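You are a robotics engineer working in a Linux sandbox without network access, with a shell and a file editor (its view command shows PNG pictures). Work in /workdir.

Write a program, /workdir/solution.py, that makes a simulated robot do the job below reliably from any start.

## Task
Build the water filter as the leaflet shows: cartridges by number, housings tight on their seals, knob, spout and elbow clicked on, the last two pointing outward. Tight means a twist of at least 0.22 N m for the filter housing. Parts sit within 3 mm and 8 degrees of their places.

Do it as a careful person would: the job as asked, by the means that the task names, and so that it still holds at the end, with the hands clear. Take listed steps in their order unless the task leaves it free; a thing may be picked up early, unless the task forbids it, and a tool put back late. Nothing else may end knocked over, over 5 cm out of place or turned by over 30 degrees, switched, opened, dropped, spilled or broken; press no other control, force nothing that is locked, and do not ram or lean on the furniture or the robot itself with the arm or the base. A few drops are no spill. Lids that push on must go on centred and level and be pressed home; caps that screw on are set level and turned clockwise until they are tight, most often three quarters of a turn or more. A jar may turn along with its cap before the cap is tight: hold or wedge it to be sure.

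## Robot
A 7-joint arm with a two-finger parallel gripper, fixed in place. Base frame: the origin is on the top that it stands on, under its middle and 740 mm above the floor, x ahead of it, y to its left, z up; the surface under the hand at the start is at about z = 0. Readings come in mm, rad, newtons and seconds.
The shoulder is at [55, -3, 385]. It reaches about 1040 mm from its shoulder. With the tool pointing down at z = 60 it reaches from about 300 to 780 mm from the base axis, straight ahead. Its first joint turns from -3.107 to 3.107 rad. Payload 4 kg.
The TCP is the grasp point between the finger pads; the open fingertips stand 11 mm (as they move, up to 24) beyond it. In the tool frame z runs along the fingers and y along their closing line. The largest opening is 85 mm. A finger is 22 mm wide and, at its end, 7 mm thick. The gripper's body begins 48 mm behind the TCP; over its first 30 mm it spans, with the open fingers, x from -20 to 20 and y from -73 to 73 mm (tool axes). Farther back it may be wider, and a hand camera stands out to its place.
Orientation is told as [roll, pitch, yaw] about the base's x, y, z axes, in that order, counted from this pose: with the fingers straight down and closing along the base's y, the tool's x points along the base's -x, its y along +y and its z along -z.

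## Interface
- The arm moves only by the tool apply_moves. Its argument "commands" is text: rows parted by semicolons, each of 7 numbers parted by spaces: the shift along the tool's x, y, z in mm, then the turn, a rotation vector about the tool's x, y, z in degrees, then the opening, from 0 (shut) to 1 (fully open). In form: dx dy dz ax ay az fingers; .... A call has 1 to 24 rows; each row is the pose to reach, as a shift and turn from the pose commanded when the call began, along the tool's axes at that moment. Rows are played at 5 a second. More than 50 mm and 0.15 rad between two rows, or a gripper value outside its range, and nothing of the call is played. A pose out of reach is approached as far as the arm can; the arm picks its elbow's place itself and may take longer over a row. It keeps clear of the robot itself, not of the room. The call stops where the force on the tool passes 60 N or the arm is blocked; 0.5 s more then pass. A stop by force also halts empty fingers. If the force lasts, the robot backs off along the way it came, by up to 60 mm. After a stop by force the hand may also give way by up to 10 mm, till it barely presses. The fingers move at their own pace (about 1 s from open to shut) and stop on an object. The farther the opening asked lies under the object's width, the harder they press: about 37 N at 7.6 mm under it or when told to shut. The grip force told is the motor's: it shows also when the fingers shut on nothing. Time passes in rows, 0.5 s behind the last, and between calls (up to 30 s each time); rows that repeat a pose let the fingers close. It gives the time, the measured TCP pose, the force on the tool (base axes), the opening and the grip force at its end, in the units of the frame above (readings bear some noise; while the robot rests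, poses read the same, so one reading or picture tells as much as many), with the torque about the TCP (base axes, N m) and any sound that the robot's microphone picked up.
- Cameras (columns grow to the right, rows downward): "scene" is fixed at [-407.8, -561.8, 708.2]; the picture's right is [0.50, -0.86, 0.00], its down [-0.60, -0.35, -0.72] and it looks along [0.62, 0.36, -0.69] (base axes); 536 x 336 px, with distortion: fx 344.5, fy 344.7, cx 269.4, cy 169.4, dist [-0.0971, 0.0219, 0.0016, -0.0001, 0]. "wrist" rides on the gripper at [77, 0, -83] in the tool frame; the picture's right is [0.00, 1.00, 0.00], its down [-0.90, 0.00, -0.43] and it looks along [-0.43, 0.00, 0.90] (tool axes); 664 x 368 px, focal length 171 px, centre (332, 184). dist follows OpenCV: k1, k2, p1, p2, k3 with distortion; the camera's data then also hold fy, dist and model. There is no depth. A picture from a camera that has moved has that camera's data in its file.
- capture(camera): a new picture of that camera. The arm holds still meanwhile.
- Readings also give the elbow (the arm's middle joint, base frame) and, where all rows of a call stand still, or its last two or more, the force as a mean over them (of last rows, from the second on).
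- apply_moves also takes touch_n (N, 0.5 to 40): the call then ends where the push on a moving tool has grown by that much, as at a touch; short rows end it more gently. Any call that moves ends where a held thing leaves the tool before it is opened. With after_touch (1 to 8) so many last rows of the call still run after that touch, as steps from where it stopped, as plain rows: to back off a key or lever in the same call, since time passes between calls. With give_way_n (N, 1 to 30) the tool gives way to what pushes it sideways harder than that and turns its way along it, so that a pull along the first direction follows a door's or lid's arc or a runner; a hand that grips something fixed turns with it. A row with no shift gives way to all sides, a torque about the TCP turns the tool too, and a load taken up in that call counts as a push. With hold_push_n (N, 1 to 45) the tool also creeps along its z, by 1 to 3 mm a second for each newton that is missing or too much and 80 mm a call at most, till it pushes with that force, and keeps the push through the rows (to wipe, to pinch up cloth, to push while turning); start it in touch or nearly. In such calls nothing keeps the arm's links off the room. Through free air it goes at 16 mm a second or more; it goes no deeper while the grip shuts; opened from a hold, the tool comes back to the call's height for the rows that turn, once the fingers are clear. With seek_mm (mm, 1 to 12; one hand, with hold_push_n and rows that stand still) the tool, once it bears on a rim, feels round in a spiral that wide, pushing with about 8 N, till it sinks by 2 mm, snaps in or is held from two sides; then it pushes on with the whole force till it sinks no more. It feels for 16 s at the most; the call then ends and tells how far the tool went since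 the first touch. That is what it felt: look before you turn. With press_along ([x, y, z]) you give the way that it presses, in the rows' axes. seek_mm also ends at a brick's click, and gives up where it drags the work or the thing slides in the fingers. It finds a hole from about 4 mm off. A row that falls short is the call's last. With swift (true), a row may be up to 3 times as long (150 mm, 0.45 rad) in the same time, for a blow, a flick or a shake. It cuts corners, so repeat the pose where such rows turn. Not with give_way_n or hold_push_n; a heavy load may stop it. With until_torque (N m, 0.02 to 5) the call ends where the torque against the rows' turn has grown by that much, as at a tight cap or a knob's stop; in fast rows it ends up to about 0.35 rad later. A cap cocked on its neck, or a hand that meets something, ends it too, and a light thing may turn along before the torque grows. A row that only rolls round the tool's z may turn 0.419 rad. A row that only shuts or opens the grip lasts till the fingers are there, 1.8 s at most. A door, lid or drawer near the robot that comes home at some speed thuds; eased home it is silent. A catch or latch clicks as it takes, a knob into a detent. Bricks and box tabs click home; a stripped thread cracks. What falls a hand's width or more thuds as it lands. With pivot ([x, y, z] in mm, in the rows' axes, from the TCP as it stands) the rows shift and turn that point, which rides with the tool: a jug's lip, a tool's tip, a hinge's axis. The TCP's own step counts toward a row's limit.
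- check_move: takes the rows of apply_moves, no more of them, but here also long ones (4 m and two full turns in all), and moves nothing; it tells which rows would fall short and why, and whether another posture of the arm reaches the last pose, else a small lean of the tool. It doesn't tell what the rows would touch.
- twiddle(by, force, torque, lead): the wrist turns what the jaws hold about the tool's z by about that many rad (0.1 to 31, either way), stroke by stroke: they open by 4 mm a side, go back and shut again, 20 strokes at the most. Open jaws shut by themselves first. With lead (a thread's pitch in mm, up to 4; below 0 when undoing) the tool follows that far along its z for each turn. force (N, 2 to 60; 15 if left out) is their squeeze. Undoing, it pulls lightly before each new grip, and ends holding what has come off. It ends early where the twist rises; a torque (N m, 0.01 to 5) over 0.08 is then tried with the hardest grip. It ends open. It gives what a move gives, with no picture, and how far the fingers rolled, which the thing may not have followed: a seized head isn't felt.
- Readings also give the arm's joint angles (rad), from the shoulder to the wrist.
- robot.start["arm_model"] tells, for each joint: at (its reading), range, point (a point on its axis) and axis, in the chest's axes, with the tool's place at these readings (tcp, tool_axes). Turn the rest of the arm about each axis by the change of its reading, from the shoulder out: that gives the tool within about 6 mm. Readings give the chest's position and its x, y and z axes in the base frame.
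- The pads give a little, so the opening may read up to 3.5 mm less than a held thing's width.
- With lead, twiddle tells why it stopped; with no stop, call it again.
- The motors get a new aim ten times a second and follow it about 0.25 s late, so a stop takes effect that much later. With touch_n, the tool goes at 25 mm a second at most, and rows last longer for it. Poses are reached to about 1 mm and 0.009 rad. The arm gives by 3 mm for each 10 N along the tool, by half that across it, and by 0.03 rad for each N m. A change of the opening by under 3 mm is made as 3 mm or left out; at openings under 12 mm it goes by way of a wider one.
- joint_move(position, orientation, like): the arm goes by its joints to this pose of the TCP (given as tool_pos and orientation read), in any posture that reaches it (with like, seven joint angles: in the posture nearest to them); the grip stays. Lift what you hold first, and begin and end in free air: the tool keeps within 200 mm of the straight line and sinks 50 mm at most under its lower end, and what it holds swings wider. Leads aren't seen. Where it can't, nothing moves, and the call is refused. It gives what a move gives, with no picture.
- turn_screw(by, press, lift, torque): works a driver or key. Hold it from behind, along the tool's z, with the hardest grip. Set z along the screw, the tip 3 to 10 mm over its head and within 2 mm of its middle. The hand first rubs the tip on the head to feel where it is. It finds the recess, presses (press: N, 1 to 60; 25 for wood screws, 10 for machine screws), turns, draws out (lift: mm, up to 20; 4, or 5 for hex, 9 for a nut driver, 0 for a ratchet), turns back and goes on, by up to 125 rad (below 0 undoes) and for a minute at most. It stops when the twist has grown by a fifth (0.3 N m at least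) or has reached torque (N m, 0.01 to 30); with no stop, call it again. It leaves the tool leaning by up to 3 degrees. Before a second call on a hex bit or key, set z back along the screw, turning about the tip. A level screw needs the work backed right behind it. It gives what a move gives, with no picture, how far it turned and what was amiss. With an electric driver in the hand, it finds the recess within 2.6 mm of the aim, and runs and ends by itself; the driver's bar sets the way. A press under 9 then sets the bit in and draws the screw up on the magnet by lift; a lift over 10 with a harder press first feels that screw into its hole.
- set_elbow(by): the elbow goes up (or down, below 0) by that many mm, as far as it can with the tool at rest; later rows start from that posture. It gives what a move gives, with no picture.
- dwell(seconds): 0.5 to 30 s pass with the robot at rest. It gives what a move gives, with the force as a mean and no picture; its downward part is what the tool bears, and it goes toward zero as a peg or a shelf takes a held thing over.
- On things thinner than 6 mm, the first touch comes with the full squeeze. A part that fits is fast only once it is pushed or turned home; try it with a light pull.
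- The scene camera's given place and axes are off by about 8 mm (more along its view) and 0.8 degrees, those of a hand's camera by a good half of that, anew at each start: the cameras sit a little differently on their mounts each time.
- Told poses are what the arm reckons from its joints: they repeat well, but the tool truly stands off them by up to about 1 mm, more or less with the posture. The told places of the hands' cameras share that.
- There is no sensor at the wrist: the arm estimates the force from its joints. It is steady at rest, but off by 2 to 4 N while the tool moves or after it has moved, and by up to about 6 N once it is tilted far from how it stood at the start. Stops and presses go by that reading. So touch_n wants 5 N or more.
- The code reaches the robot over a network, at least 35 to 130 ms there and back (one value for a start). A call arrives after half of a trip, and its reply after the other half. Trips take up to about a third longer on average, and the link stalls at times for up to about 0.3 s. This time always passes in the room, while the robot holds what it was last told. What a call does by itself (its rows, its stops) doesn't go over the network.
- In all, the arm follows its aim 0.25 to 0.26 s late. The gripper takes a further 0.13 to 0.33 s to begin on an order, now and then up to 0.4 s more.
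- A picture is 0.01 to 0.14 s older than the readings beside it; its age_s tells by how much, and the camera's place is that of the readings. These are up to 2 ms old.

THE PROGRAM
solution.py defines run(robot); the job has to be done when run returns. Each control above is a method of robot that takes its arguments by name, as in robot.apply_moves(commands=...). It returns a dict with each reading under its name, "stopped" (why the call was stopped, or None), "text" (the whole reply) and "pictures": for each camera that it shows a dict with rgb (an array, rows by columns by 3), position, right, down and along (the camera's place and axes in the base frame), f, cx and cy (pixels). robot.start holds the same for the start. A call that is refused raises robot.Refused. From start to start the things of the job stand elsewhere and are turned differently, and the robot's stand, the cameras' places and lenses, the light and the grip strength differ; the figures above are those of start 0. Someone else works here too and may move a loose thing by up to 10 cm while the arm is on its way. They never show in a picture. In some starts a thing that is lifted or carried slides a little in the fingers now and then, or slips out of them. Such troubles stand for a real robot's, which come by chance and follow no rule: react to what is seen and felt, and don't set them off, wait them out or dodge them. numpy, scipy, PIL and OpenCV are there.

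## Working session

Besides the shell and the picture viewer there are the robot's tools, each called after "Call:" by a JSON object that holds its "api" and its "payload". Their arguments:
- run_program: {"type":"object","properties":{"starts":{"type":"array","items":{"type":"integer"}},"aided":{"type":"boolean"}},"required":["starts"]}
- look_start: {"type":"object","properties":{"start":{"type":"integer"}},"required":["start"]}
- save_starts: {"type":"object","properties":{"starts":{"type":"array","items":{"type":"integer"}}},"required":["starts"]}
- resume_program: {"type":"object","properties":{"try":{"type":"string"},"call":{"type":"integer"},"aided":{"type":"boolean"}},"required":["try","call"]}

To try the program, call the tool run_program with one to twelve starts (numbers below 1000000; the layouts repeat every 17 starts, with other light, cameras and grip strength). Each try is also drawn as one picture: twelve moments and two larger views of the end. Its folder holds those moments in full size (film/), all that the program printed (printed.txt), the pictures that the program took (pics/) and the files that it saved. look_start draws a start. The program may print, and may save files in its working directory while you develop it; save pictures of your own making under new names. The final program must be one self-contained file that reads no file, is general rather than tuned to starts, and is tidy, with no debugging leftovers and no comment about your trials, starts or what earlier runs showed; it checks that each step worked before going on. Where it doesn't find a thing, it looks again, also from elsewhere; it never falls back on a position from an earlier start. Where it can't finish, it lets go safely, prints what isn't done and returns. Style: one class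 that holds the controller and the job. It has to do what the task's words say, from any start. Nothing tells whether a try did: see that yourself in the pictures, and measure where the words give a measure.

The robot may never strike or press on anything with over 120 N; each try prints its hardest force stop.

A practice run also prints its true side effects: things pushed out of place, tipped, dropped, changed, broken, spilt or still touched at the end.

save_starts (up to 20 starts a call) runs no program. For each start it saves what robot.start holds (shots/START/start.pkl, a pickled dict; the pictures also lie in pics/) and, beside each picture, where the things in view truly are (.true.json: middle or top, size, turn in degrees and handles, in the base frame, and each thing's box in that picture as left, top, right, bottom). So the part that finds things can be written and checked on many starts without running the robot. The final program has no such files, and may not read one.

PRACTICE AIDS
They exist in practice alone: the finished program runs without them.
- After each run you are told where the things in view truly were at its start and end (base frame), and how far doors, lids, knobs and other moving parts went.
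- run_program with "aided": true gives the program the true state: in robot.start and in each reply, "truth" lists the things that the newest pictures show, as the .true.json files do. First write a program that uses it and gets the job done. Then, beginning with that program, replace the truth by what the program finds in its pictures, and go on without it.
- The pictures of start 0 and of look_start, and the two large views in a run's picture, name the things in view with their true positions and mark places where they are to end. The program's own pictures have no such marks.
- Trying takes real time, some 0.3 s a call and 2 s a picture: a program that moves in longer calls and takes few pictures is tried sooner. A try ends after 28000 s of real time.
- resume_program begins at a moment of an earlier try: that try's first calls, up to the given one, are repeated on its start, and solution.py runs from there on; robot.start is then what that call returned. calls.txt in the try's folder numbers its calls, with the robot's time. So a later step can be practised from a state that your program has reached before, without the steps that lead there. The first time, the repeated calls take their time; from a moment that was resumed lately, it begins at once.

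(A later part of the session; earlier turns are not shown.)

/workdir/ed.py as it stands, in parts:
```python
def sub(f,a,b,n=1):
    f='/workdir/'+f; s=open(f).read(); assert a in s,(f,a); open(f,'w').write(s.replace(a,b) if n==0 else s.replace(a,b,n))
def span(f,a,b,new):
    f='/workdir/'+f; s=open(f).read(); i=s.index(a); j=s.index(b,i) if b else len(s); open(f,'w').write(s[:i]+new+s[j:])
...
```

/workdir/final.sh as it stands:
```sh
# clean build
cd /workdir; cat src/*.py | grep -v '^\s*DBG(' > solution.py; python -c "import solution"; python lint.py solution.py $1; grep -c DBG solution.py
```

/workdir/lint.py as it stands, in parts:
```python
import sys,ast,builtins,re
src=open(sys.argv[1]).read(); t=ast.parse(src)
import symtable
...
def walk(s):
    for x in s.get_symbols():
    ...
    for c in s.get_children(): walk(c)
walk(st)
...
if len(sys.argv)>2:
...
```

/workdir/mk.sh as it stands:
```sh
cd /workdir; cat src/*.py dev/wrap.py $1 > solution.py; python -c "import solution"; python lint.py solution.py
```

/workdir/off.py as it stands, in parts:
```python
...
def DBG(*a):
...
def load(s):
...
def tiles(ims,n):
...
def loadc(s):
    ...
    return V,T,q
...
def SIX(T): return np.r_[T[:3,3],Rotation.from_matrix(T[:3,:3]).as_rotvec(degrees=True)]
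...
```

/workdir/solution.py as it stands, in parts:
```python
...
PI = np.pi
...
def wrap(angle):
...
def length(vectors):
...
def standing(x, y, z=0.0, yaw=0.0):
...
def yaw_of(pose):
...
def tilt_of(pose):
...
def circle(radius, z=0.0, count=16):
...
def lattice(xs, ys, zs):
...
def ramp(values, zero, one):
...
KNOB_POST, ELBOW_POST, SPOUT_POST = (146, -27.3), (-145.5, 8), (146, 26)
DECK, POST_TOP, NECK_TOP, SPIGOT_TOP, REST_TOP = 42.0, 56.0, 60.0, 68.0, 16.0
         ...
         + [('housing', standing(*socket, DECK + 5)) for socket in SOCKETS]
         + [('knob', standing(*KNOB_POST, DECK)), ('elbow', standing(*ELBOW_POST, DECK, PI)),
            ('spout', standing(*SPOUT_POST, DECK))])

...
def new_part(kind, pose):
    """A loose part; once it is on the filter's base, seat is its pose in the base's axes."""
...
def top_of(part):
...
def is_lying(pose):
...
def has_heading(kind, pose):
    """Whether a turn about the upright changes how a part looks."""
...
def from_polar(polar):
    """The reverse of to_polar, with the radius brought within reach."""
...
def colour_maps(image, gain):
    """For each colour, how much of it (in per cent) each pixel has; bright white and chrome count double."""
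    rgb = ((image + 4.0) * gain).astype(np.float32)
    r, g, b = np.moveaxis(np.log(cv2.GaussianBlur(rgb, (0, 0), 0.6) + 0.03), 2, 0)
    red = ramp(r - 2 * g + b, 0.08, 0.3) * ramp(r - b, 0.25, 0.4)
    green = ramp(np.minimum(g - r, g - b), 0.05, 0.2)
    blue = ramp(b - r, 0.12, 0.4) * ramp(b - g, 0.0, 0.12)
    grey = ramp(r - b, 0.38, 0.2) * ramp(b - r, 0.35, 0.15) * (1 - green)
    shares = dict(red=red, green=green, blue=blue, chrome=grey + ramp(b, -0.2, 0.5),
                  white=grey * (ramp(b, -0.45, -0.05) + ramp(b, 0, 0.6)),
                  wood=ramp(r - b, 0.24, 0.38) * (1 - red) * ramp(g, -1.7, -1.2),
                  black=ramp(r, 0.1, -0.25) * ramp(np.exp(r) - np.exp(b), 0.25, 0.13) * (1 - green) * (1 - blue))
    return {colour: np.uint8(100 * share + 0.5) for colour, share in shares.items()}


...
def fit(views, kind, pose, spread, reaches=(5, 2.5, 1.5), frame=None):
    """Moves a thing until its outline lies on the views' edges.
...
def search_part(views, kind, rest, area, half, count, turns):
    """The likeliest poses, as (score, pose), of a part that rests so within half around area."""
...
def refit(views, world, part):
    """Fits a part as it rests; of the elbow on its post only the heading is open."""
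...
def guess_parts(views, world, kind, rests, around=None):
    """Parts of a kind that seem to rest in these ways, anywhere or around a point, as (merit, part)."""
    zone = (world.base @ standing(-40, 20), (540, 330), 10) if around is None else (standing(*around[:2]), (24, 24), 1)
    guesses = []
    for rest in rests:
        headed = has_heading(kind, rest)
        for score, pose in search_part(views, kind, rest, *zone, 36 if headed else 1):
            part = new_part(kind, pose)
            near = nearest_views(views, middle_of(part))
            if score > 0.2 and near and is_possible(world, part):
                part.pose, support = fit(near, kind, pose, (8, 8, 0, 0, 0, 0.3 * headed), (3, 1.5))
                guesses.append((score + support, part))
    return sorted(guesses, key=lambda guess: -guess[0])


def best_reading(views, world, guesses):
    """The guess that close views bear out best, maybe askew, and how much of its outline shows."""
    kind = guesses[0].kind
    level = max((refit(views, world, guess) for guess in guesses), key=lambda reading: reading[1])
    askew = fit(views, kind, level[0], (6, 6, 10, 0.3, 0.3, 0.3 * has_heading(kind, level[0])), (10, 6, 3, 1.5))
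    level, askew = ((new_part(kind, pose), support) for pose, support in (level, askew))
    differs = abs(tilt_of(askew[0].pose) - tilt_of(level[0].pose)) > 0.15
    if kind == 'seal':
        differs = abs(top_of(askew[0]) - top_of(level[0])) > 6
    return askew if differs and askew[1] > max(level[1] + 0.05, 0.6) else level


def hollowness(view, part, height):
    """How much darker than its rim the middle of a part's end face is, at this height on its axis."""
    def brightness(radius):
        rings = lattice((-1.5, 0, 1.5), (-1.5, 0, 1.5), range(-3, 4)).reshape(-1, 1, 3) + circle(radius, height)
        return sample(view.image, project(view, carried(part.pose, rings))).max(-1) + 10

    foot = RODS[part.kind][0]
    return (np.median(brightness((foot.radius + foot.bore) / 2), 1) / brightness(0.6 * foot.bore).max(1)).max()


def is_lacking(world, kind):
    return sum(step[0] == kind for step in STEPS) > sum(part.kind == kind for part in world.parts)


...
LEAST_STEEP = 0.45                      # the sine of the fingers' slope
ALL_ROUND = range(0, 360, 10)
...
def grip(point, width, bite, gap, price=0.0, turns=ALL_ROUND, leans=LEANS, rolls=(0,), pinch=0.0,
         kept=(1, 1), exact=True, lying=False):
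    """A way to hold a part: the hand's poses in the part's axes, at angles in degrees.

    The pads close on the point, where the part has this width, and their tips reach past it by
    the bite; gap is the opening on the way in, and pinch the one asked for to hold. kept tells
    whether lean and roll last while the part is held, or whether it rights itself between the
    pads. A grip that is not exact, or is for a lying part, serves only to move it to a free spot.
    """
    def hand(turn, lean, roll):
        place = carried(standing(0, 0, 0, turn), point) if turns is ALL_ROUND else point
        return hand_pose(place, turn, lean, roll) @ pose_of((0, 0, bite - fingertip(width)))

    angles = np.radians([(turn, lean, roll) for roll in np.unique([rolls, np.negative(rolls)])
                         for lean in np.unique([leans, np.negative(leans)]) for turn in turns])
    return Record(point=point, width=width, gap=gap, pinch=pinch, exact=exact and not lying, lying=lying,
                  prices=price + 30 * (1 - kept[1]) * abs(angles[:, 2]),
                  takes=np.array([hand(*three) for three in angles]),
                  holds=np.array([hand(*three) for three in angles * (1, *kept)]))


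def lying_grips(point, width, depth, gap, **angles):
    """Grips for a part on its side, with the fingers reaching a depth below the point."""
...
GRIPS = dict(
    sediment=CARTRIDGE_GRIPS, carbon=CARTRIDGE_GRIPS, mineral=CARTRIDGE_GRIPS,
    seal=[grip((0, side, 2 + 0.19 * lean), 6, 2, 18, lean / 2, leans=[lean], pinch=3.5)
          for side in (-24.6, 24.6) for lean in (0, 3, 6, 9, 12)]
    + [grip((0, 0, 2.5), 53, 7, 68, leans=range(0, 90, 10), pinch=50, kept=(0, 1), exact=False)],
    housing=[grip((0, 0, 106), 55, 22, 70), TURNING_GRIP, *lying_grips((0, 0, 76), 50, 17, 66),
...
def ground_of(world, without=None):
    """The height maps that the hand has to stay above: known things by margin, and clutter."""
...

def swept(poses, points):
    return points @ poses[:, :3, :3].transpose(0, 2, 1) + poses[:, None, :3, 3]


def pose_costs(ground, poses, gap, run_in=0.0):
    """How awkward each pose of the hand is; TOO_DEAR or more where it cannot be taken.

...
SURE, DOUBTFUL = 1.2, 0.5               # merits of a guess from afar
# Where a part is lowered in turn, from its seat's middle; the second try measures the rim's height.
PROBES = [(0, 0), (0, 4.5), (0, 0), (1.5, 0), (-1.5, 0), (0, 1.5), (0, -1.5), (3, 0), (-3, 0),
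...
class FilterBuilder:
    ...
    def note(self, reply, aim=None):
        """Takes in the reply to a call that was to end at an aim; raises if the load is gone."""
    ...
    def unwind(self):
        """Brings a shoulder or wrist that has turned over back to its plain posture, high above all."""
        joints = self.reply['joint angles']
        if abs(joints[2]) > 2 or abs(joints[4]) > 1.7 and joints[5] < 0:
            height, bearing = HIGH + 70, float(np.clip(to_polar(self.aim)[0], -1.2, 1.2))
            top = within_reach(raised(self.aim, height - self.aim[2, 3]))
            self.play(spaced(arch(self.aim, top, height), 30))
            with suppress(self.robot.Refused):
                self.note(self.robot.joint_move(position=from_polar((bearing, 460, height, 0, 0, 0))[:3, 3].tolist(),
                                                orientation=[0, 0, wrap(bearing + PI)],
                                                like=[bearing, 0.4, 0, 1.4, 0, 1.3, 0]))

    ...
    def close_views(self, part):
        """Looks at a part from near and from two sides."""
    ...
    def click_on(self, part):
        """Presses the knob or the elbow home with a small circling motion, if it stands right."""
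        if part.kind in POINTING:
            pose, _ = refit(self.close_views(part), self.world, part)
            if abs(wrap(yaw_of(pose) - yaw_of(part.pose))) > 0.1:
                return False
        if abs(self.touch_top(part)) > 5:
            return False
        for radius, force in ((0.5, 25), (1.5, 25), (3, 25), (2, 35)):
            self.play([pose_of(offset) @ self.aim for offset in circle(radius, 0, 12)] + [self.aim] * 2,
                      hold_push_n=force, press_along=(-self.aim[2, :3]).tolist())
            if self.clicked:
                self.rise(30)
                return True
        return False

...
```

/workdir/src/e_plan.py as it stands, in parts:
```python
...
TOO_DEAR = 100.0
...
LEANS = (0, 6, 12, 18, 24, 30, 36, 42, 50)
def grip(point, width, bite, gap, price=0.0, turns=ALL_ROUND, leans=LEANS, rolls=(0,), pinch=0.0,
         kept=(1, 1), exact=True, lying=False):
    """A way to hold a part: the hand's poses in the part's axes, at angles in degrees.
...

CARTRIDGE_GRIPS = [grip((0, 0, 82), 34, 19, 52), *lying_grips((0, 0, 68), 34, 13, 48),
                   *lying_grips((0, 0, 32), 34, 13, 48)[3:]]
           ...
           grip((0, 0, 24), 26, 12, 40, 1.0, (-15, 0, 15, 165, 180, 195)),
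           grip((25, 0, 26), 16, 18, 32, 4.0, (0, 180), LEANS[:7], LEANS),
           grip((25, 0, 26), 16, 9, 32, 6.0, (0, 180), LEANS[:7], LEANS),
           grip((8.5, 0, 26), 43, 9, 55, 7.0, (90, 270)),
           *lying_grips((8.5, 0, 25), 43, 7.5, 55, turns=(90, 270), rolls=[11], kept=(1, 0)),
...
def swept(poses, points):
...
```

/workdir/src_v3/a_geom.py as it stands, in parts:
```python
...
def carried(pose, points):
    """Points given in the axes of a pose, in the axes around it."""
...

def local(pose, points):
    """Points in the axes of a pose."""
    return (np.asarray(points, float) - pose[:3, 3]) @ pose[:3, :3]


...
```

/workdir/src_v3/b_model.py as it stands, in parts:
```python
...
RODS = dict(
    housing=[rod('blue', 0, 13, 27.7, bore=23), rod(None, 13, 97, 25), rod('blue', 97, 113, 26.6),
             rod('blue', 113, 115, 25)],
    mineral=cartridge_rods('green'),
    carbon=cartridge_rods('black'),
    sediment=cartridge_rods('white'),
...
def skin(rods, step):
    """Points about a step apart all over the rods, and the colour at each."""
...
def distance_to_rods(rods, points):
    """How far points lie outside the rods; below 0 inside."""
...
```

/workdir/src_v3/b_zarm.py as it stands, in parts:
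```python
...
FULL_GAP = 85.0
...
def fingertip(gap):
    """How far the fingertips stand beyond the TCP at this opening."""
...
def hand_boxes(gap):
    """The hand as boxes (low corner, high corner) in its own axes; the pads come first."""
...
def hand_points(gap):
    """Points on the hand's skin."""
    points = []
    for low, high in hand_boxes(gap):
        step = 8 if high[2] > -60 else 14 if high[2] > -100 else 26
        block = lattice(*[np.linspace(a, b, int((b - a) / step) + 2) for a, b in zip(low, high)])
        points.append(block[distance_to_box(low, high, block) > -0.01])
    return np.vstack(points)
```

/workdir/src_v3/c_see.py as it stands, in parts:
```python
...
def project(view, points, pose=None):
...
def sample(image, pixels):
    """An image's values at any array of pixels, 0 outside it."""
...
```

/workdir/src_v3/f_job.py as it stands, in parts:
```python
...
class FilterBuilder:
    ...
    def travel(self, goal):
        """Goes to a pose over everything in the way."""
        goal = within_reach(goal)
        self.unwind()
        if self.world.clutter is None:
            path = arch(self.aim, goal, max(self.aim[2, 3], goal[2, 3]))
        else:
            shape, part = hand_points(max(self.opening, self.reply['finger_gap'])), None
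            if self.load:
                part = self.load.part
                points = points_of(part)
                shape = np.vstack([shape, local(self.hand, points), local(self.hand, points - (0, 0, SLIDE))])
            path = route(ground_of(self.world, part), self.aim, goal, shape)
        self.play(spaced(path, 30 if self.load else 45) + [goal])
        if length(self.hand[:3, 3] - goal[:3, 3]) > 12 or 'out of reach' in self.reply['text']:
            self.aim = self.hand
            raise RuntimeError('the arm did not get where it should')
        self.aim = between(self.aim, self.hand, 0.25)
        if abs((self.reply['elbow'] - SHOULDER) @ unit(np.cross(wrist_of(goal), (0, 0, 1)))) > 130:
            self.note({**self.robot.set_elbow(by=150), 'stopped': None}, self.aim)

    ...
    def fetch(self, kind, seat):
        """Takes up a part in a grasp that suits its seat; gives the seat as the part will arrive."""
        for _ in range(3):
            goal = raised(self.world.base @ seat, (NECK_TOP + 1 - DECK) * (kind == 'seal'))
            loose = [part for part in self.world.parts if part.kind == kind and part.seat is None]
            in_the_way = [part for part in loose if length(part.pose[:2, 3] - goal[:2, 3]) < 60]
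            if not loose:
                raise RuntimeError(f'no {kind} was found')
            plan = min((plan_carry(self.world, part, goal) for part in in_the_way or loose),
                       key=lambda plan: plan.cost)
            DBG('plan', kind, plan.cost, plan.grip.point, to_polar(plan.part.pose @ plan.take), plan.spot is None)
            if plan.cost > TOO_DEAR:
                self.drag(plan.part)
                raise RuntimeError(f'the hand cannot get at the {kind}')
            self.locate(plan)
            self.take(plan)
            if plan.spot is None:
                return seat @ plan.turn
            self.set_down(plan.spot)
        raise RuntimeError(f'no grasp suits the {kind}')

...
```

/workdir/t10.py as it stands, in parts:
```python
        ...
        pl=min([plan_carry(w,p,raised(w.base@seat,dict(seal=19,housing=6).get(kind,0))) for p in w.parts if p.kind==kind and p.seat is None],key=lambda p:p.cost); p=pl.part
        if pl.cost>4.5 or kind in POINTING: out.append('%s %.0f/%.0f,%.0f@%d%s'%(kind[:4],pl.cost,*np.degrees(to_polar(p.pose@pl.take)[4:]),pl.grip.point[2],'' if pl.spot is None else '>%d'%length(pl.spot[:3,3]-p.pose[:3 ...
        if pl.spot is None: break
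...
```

```bash
cd /workdir && cat ed.py; python - <<'EOF'
exec(open('ed.py').read())
sub(P,'''CARTRIDGE_GRIPS = [''','''def outlet_grip(bite, gap, price):
    """A grip of the elbow's outlet, without the poses where a finger would meet its body."""
    way = grip((25, 0, 26), 16, bite, gap, price, (0, 180), LEANS[:7], LEANS)
    fingers = hand_points(gap)[hand_points(gap)[:, 2] > -30]
    way.prices += TOO_DEAR * (distance_to_rods(RODS['elbow'], swept(way.takes, fingers)).min(1) < 1.8)
    return way


CARTRIDGE_GRIPS = [''')
sub(P,'''           grip((25, 0, 26), 16, 18, 32, 4.0, (0, 180), LEANS[:7], LEANS),
           grip((25, 0, 26), 16, 9, 32, 6.0, (0, 180), LEANS[:7], LEANS),
''','''           outlet_grip(18, 32, 4.0), outlet_grip(9, 40, 6.0),
''')
sub(A,'''    """Points on the hand's skin."""
    points = []
    for low, high in hand_boxes(gap):
''','''    """Points on the hand's skin; fully open, it also claims the room that its fingers close through."""
    boxes, points = hand_boxes(gap), []
    if gap > FULL_GAP - 5:
        boxes.append(np.array([(-11, -gap / 2, 10), (11, gap / 2, fingertip(0))]))
    for low, high in boxes:
''')
sub(J,'''            shape, part = hand_points(max(self.opening, self.reply['finger_gap'])), None
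''','''            widest = round(max(self.opening, self.reply['finger_gap']))
            shape, part = np.vstack([hand_points(widest), hand_points(0)]), None
''')
EOF
python t10.py 2>&1 | cut -c1-220
```

```text
def sub(f,a,b,n=1):
    f='/workdir/'+f; s=open(f).read(); assert a in s,(f,a); open(f,'w').write(s.replace(a,b) if n==0 else s.replace(a,b,n))
def span(f,a,b,new):
    f='/workdir/'+f; s=open(f).read(); i=s.index(a); j=s.index(b,i) if b else len(s); open(f,'w').write(s[:i]+new+s[j:])
J,P,F,C,M,A='src/f_job.py','src/e_plan.py','src/d_find.py','src/c_see.py','src/b_model.py','src/b_zarm.py'
Traceback (most recent call last):
  File "/workdir/t10.py", line 1, in <module>
    exec(open('off.py').read())
    ~~~~^^^^^^^^^^^^^^^^^^^^^^^
  File "<string>", line 5, in <module>
  File "/workdir/src/e_plan.py", line 70, in <module>
    outlet_grip(18, 32, 4.0), outlet_grip(9, 40, 6.0),
    ~~~~~~~~~~~^^^^^^^^^^^^^
  File "/workdir/src/e_plan.py", line 52, in outlet_grip
    way.prices += TOO_DEAR * (distance_to_rods(RODS['elbow'], swept(way.takes, fingers)).min(1) < 1.8)
                                                              ^^^^^
NameError: name 'swept' is not defined
```

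```bash
cd /workdir && python - <<'EOF'
exec(open('ed.py').read())
sub(P,'''def swept(poses, points):
    return points @ poses[:, :3, :3].transpose(0, 2, 1) + poses[:, None, :3, 3]


''','')
sub('src/a_geom.py','''def local(pose, points):''','''def swept(poses, points):
    """The same for each of many poses."""
    return points @ poses[:, :3, :3].transpose(0, 2, 1) + poses[:, None, :3, 3]


def local(pose, points):''')
EOF
python t10.py 2>&1 | cut -c1-220; ./final.sh all; for n in $(./final.sh all | awk '/long/{print $2}'); do sed -n ${n}p solution.py; done
```

```text
0 seal 9/6,0@3 elbo 17/0,0@20>0 elbo 13/6,12@26 spou 2/0,0@106 t 16.9
18 carb 6/18,0@82 elbo 16/12,-0@26 spou 2/0,0@106 t 11.6
2 hous 7/18,0@106 knob 6/6,-0@16 elbo 13/6,12@26 spou 19/-18,-0@117 t 11.3
3 elbo 19/0,12@26 spou 8/0,0@106 t 9.3
4 elbo 19/6,0@20>122 elbo 14/-0,6@26 spou 2/0,0@106 t 10.5
5 carb 7/18,0@82 elbo 15/0,12@26 spou 2/0,0@106 t 17.3
6 carb 9/24,0@82 elbo 8/12,0@20 spou 2/0,0@106 t 9.8
7 hous 11/24,0@106 knob 34/-42,0@18 elbo 13/0,0@20>50 elbo 6/12,0@20 spou 12/18,0@117 t 10.5
8 carb 6/18,0@82 elbo 45/42,0@26>246 elbo 15/0,12@26 spou 3/0,0@106 t 11.8
9 hous 7/18,-0@106 knob 18/24,-0@18 elbo 6/12,-0@20 spou 5/-6,-0@106 t 8.9
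10 hous 7/18,-0@106 knob 38/-50,0@18 elbo 6/12,-0@20 spou 7/12,0@106 t 10.0
11 elbo 7/12,0@20 spou 3/0,0@106 t 12.6
12 hous 7/18,0@106 knob 23/30,0@18 elbo 12/0,-12@26 spou 11/18,0@106 t 10.0
13 hous 7/-18,0@106 elbo 29/24,-6@26>201 elbo 14/0,12@26 spou 2/0,0@106 t 10.3
14 hous 5/12,0@106 hous 6/12,0@106 knob 6/6,0@16 elbo 5/12,0@20 spou 19/18,0@117 t 11.0
15 hous 7/18,0@106 knob 20/30,0@18 elbo 13/-6,0@20>167 elbo 6/12,0@20 spou 12/18,0@106 t 10.5
16 hous 5/12,0@106 elbo 7/12,0@20 spou 2/0,0@106 t 11.8
long 340 113
long 705 112
long 715 119
long 732 112
long 743 112
long 747 111
long 851 113
long 922 115
long 933 111
long 947 111
long 966 111
long 988 112
long 1257 117
long 1308 112
0
                  black=ramp(r, 0.1, -0.25) * ramp(np.exp(r) - np.exp(b), 0.25, 0.13) * (1 - green) * (1 - blue))
    if (heights < -6).mean() > 0.2 or heights.min() > 25 or np.hypot(x, y) > 880 or abs(np.arctan2(y, x)) > 2.5:
    zone = (world.base @ standing(-40, 20), (540, 330), 10) if around is None else (standing(*around[:2]), (24, 24), 1)
    askew = fit(views, kind, level[0], (6, 6, 10, 0.3, 0.3, 0.3 * has_heading(kind, level[0])), (10, 6, 3, 1.5))
        rings = lattice((-1.5, 0, 1.5), (-1.5, 0, 1.5), range(-3, 4)).reshape(-1, 1, 3) + circle(radius, height)
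    return (np.median(brightness((foot.radius + foot.bore) / 2), 1) / brightness(0.6 * foot.bore).max(1)).max()
    knob=[grip((0, 0, 16), 28, 12, 42), grip((0, 0, 18), 28, 7, 42, 2.0), *lying_grips((0, 0, 15), 28, 10.5, 42),
    cost = ((PI - tilt_of(poses)) / 0.2) ** 1.5 + 0.15 * roll ** 2 + 16 * ramp(length(wrist[:, :2]), 300, 100) ** 2
    costs[good] = cost + 0.5 * np.sqrt(np.minimum((heights < ground.clutter[cells] - 0.01).any(0).sum(1), 150))
    return np.array([standing(*spot, yaw) for spot in spots[order[:10]] for yaw in np.radians(ALL_ROUND[::3])])
    ground, kinds = ground_of(world, part), [g for g in GRIPS[part.kind] if is_lying(part.pose) or not g.lying]
            righting = (0.1 * camera + 3 * abs(across) + fingers + 3 * (holds[:, 2, 2] > -LEAST_STEEP)).argmin()
                self.note(self.robot.joint_move(position=from_polar((bearing, 460, height, 0, 0, 0))[:3, 3].tolist(),
        spots = [(x, y, 0) for y, way in ((-150, 1), (130, -1)) for x in (-420, -260, -90, 90, 240, 370)[::way]]
```

```bash
cd /workdir && cat > t52.py <<'EOF'
exec(open('/workdir/off.py').read())
W=pickle.load(open('data/worlds.pkl','rb'))
ims=[]
for s in (0,3,7,11):
    V,T,q=loadc(s); w=W[s]
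    u,t=np.meshgrid(np.arange(-215,215,0.66),np.arange(300,0,-0.66))
    c=1/np.hypot(1,2); P=carried(w.leaflet,np.stack([u,t*c,2*t*c],-1))
    best=None
    for v in V:
        px=project(v,P[::20,::20]); ok=sample(v.clear,px).mean()
        area=cv2.contourArea(np.float32([px[0,0],px[0,-1],px[-1,-1],px[-1,0]]),True)
        sc=area*ok**6
        if best is None or sc>best[0]: best=(sc,v)
    v=best[1]; ims.append(cv2.remap(v.image[:,:,::-1].copy(),project(v,P).astype(np.float32),None,cv2.INTER_CUBIC))
cv2.imwrite('v/a.png',tiles(ims,2))
EOF
python t52.py
```

```text
(no output)
```

View /workdir/v/a.png

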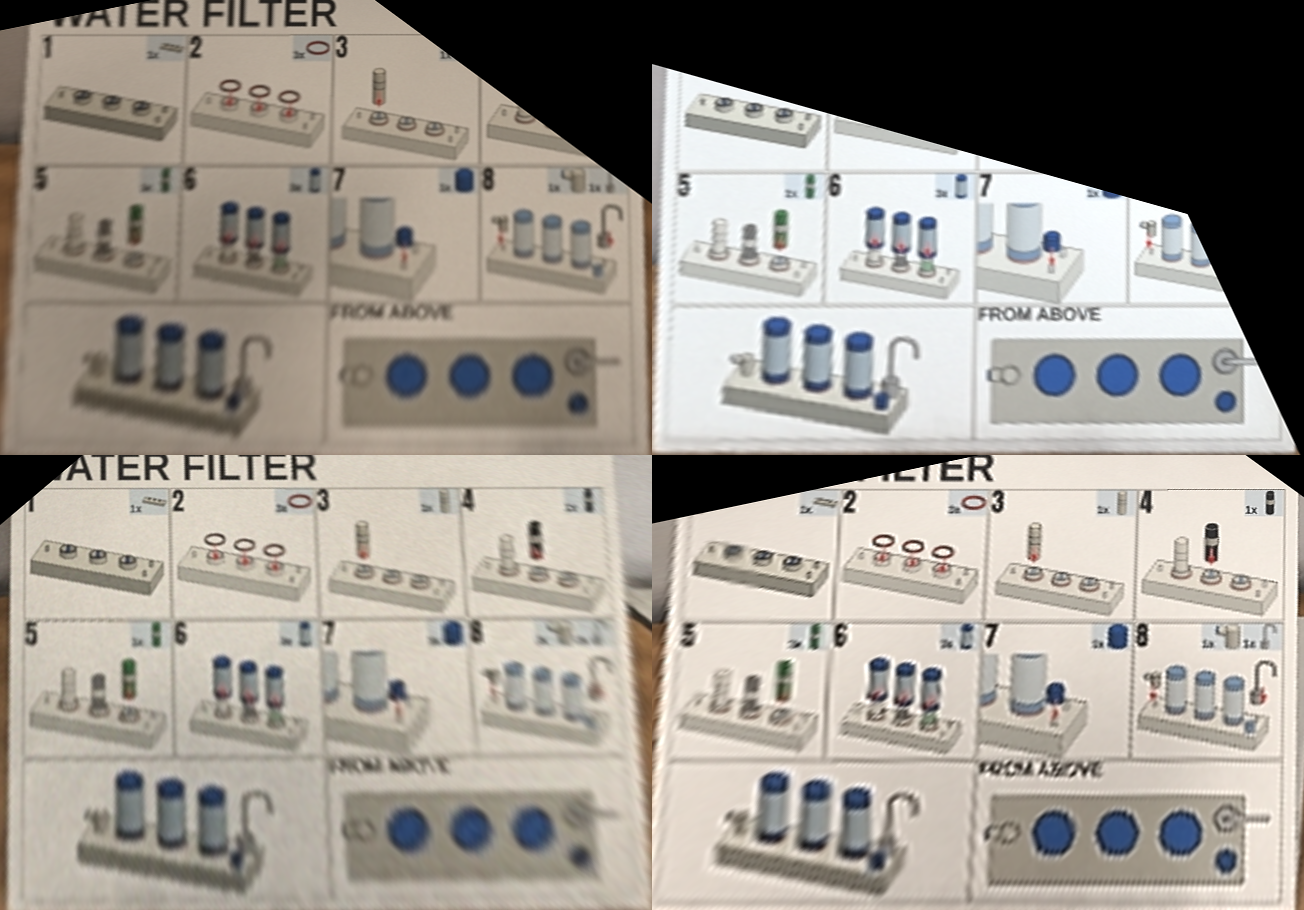

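```bash
cd /workdir && python - <<'EOF'
exec(open('ed.py').read())
sub(M,'''         + [('knob', standing(*KNOB_POST, DECK)), ('elbow', standing(*ELBOW_POST, DECK, PI)),
            ('spout', standing(*SPOUT_POST, DECK))])''','''         + [('knob', standing(*KNOB_POST, DECK)), ('spout', standing(*SPOUT_POST, DECK)),
            ('elbow', standing(*ELBOW_POST, DECK, PI))])''')
sub(C,'''    shares = dict(red=red, green=green, blue=blue, chrome=grey + ramp(b, -0.2, 0.5),
                  white=grey * (ramp(b, -0.45, -0.05) + ramp(b, 0, 0.6)),
                  wood=ramp(r - b, 0.24, 0.38) * (1 - red) * ramp(g, -1.7, -1.2),
                  black=ramp(r, 0.1, -0.25) * ramp(np.exp(r) - np.exp(b), 0.25, 0.13) * (1 - green) * (1 - blue))
''','''    dark = ramp(r, 0.1, -0.25) * ramp(np.exp(r) - np.exp(b), 0.25, 0.13)
    shares = dict(red=red, green=green, blue=blue, black=dark * (1 - green) * (1 - blue),
                  white=grey * (ramp(b, -0.45, -0.05) + ramp(b, 0, 0.6)),
                  chrome=grey + ramp(b, -0.2, 0.5),
                  wood=ramp(r - b, 0.24, 0.38) * (1 - red) * ramp(g, -1.7, -1.2))
''')
sub(F,'''    if (heights < -6).mean() > 0.2 or heights.min() > 25 or np.hypot(x, y) > 880 or abs(np.arctan2(y, x)) > 2.5:
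        return False
''','''    remote = np.hypot(x, y) > 880 or abs(np.arctan2(y, x)) > 2.5
    if remote or (heights < -6).mean() > 0.2 or heights.min() > 25:
        return False
''')
sub(F,'''    zone = (world.base @ standing(-40, 20), (540, 330), 10) if around is None else (standing(*around[:2]), (24, 24), 1)
    guesses = []
''','''    if around is None:
        area, half, count = world.base @ standing(-40, 20), (540, 330), 10
    else:
        area, half, count = standing(*around[:2]), (24, 24), 1
    guesses = []
''')
sub(F,'search_part(views, kind, rest, *zone, 36','search_part(views, kind, rest, area, half, count, 36')
span(F,'''    level = max((refit(''','''

def hollowness''','''    pose, support = max((refit(views, world, guess) for guess in guesses), key=lambda reading: reading[1])
    spread = (6, 6, 10, 0.3, 0.3, 0.3 * has_heading(kind, pose))
    askew_pose, askew_support = fit(views, kind, pose, spread, (10, 6, 3, 1.5))
    level, askew = new_part(kind, pose), new_part(kind, askew_pose)
    if kind == 'seal':
        differs = abs(top_of(askew) - top_of(level)) > 6
    else:
        differs = abs(tilt_of(askew_pose) - tilt_of(pose)) > 0.15
    DBG('reading', kind, support, askew_support, SIX(np.linalg.inv(guesses[0].pose) @ askew_pose))
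    if differs and askew_support > max(support + 0.05, 0.6):
        return askew, askew_support
    return level, support
''')
span(F,'''    def brightness(radius):''','''

def is_lacking''','''    def brightness(radius):
        rings = carried(part.pose, shifts + circle(radius, height))
        return sample(view.image, project(view, rings)).max(-1) + 10

    shifts = lattice((-1.5, 0, 1.5), (-1.5, 0, 1.5), range(-3, 4)).reshape(-1, 1, 3)
    foot = RODS[part.kind][0]
    rim = np.median(brightness((foot.radius + foot.bore) / 2), 1)
    return (rim / brightness(0.6 * foot.bore).max(1)).max()
''')
sub(P,'''    knob=[grip((0, 0, 16), 28, 12, 42), grip((0, 0, 18), 28, 7, 42, 2.0), *lying_grips((0, 0, 15), 28, 10.5, 42),
''','''    knob=[grip((0, 0, 16), 28, 12, 42), grip((0, 0, 18), 28, 7, 42, 2.0),
          *lying_grips((0, 0, 15), 28, 10.5, 42),
''')
sub(P,'''    cost = ((PI - tilt_of(poses)) / 0.2) ** 1.5 + 0.15 * roll ** 2 + 16 * ramp(length(wrist[:, :2]), 300, 100) ** 2
''','''    cramped = ramp(length(wrist[:, :2]), 300, 100)
    cost = ((PI - tilt_of(poses)) / 0.2) ** 1.5 + 0.15 * roll ** 2 + 16 * cramped ** 2
''')
sub(P,'''    costs[good] = cost + 0.5 * np.sqrt(np.minimum((heights < ground.clutter[cells] - 0.01).any(0).sum(1), 150))
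''','''    in_clutter = (heights < ground.clutter[cells] - 0.01).any(0).sum(1)
    costs[good] = cost + 0.5 * np.sqrt(np.minimum(in_clutter, 150))
''')
sub(P,'''    return np.array([standing(*spot, yaw) for spot in spots[order[:10]] for yaw in np.radians(ALL_ROUND[::3])])
''','''    return np.array([standing(*spot, yaw) for spot in spots[order[:10]]
                     for yaw in np.radians(ALL_ROUND[::3])])
''')
sub(P,'''    ground, kinds = ground_of(world, part), [g for g in GRIPS[part.kind] if is_lying(part.pose) or not g.lying]
''','''    ground = ground_of(world, part)
    kinds = [g for g in GRIPS[part.kind] if is_lying(part.pose) or not g.lying]
''')
sub(P,'''            righting = (0.1 * camera + 3 * abs(across) + fingers + 3 * (holds[:, 2, 2] > -LEAST_STEEP)).argmin()
''','''            ends_flat = holds[:, 2, 2] > -LEAST_STEEP
            righting = (0.1 * camera + 3 * abs(across) + fingers + 3 * ends_flat).argmin()
''')
sub(J,'''            with suppress(self.robot.Refused):
                self.note(self.robot.joint_move(position=from_polar((bearing, 460, height, 0, 0, 0))[:3, 3].tolist(),
                                                orientation=[0, 0, wrap(bearing + PI)],
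''','''            position = from_polar((bearing, 460, height, 0, 0, 0))[:3, 3].tolist()
            with suppress(self.robot.Refused):
                self.note(self.robot.joint_move(position=position, orientation=[0, 0, wrap(bearing + PI)],
''')
sub(J,'''        spots = [(x, y, 0) for y, way in ((-150, 1), (130, -1)) for x in (-420, -260, -90, 90, 240, 370)[::way]]
''','''        spots = [(x, y, 0) for y in (-150, 130) for x in (-420, -260, -90, 90, 240, 370)]
''')
sub(J,"# Where a part is lowered in turn, from its seat's middle; the second try measures the rim's height.","# Where a part is lowered in turn, from its seat's middle; the second place gives the rim's height.")
sub(P,"    return Record(point=point, width=width,","    return Record(width=width,")
sub(J,"plan.cost, plan.grip.point, to_polar","plan.cost, plan.grip.width, to_polar")
sub(J,'''            pose, _ = refit(self.close_views(part), self.world, part)
            DBG('pointing', np.degrees(wrap(yaw_of(pose) - yaw_of(part.pose))), _, ERR(part))''','''            pose = refit(self.close_views(part), self.world, part)[0]
            DBG('pointing', np.degrees(wrap(yaw_of(pose) - yaw_of(part.pose))), ERR(part))''')
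sub('t10.py','pl.grip.point[2]','pl.grip.width')
EOF
./final.sh all; python t10.py 2>&1 | cut -c1-220; grep -n -B3 -A2 '^# ----' solution.py | head -70
```

```text
0
0 seal 9/6,0@6 spou 2/0,0@8 elbo 17/0,0@26>0 elbo 13/6,12@16 t 16.4
18 carb 6/18,0@34 spou 2/0,0@8 elbo 16/12,-0@16 t 8.8
2 hous 7/18,0@55 knob 6/6,-0@28 spou 19/-18,-0@8 elbo 13/6,12@16 t 9.3
3 spou 8/0,0@8 elbo 19/0,12@16 t 9.0
4 spou 2/0,0@8 elbo 19/6,0@26>122 elbo 14/-0,6@16 t 9.4
5 carb 7/18,0@34 spou 2/0,0@8 elbo 15/0,12@16 t 14.5
6 carb 9/24,0@34 spou 2/0,0@8 elbo 8/12,0@26 t 8.4
7 hous 11/24,0@55 knob 34/-42,0@28 spou 12/18,0@8 elbo 13/0,0@26>50 elbo 6/12,0@26 t 11.0
8 carb 6/18,0@34 spou 3/0,0@8 elbo 45/42,0@43>246 elbo 15/0,12@16 t 9.7
9 hous 7/18,-0@55 knob 18/24,-0@28 spou 5/-6,-0@8 elbo 6/12,-0@26 t 8.8
10 hous 7/18,-0@55 knob 38/-50,0@28 spou 7/12,0@8 elbo 6/12,-0@26 t 9.0
11 spou 3/0,0@8 elbo 7/12,0@26 t 11.2
12 hous 7/18,0@55 knob 23/30,0@28 spou 11/18,0@8 elbo 12/0,-12@16 t 8.5
13 hous 7/-18,0@55 spou 2/0,0@8 elbo 29/24,-6@16>201 elbo 14/0,12@16 t 8.6
14 hous 5/12,0@55 hous 6/12,0@55 knob 6/6,0@28 spou 19/18,0@8 elbo 5/12,0@26 t 9.3
15 hous 7/18,0@55 knob 20/30,0@28 spou 12/18,0@8 elbo 13/-6,0@26>167 elbo 6/12,0@26 t 9.1
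16 hous 5/12,0@55 spou 2/0,0@8 elbo 7/12,0@26 t 9.9
14-
15-PI = np.pi
16-
17:# ---------------------------------------------------------------------------- geometry
18-
19-
--
81-    return np.clip((values - zero) / (one - zero), 0, 1)
82-
83-
84:# ---------------------------------------------------------------------------- the kit
85-
86-BASE_SIZE = np.array([340.0, 110.0, 42.0])
--
212-    """Whether a turn about the upright changes how a part looks."""
213-    return kind in POINTING or tilt_of(pose) > 0.3
214-
215:# ---------------------------------------------------------------------------- the arm
216-
217-SHOULDER = np.array([60.0, 0.0, 385.0])
--
312-    return np.vstack(points)
313-
314-
315:# ---------------------------------------------------------------------------- pictures
316-
317-
--
795-    return cv2.resize(heights, None, fx=4, fy=4, interpolation=cv2.INTER_NEAREST)
796-
797-
798:# ---------------------------------------------------------------------------- planning
799-
800-MAP_CORNER, MAP_STEP = np.array([-550.0, -950.0]), 2.5
--
1158-            part.pose = pose @ part.seat
1159-
1160-
1161:# ---------------------------------------------------------------------------- the job
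1162-
1163-ATTEMPTS = 6                            # at each step
```

```bash
cd /workdir && python - <<'EOF'
import glob
fs=sorted(glob.glob('src/*.py'))
for f in fs:
    s=open(f).read().strip('\n')
    open(f,'w').write(s+('\n' if f==fs[-1] else '\n\n\n'))
EOF
./final.sh all; python -m pycodestyle --max-line-length=110 solution.py 2>&1 | head; python -m pyflakes solution.py 2>&1 | head -3; ./mk.sh
```

```text
0
python3.13: No module named pycodestyle
python3.13: No module named pyflakes
```

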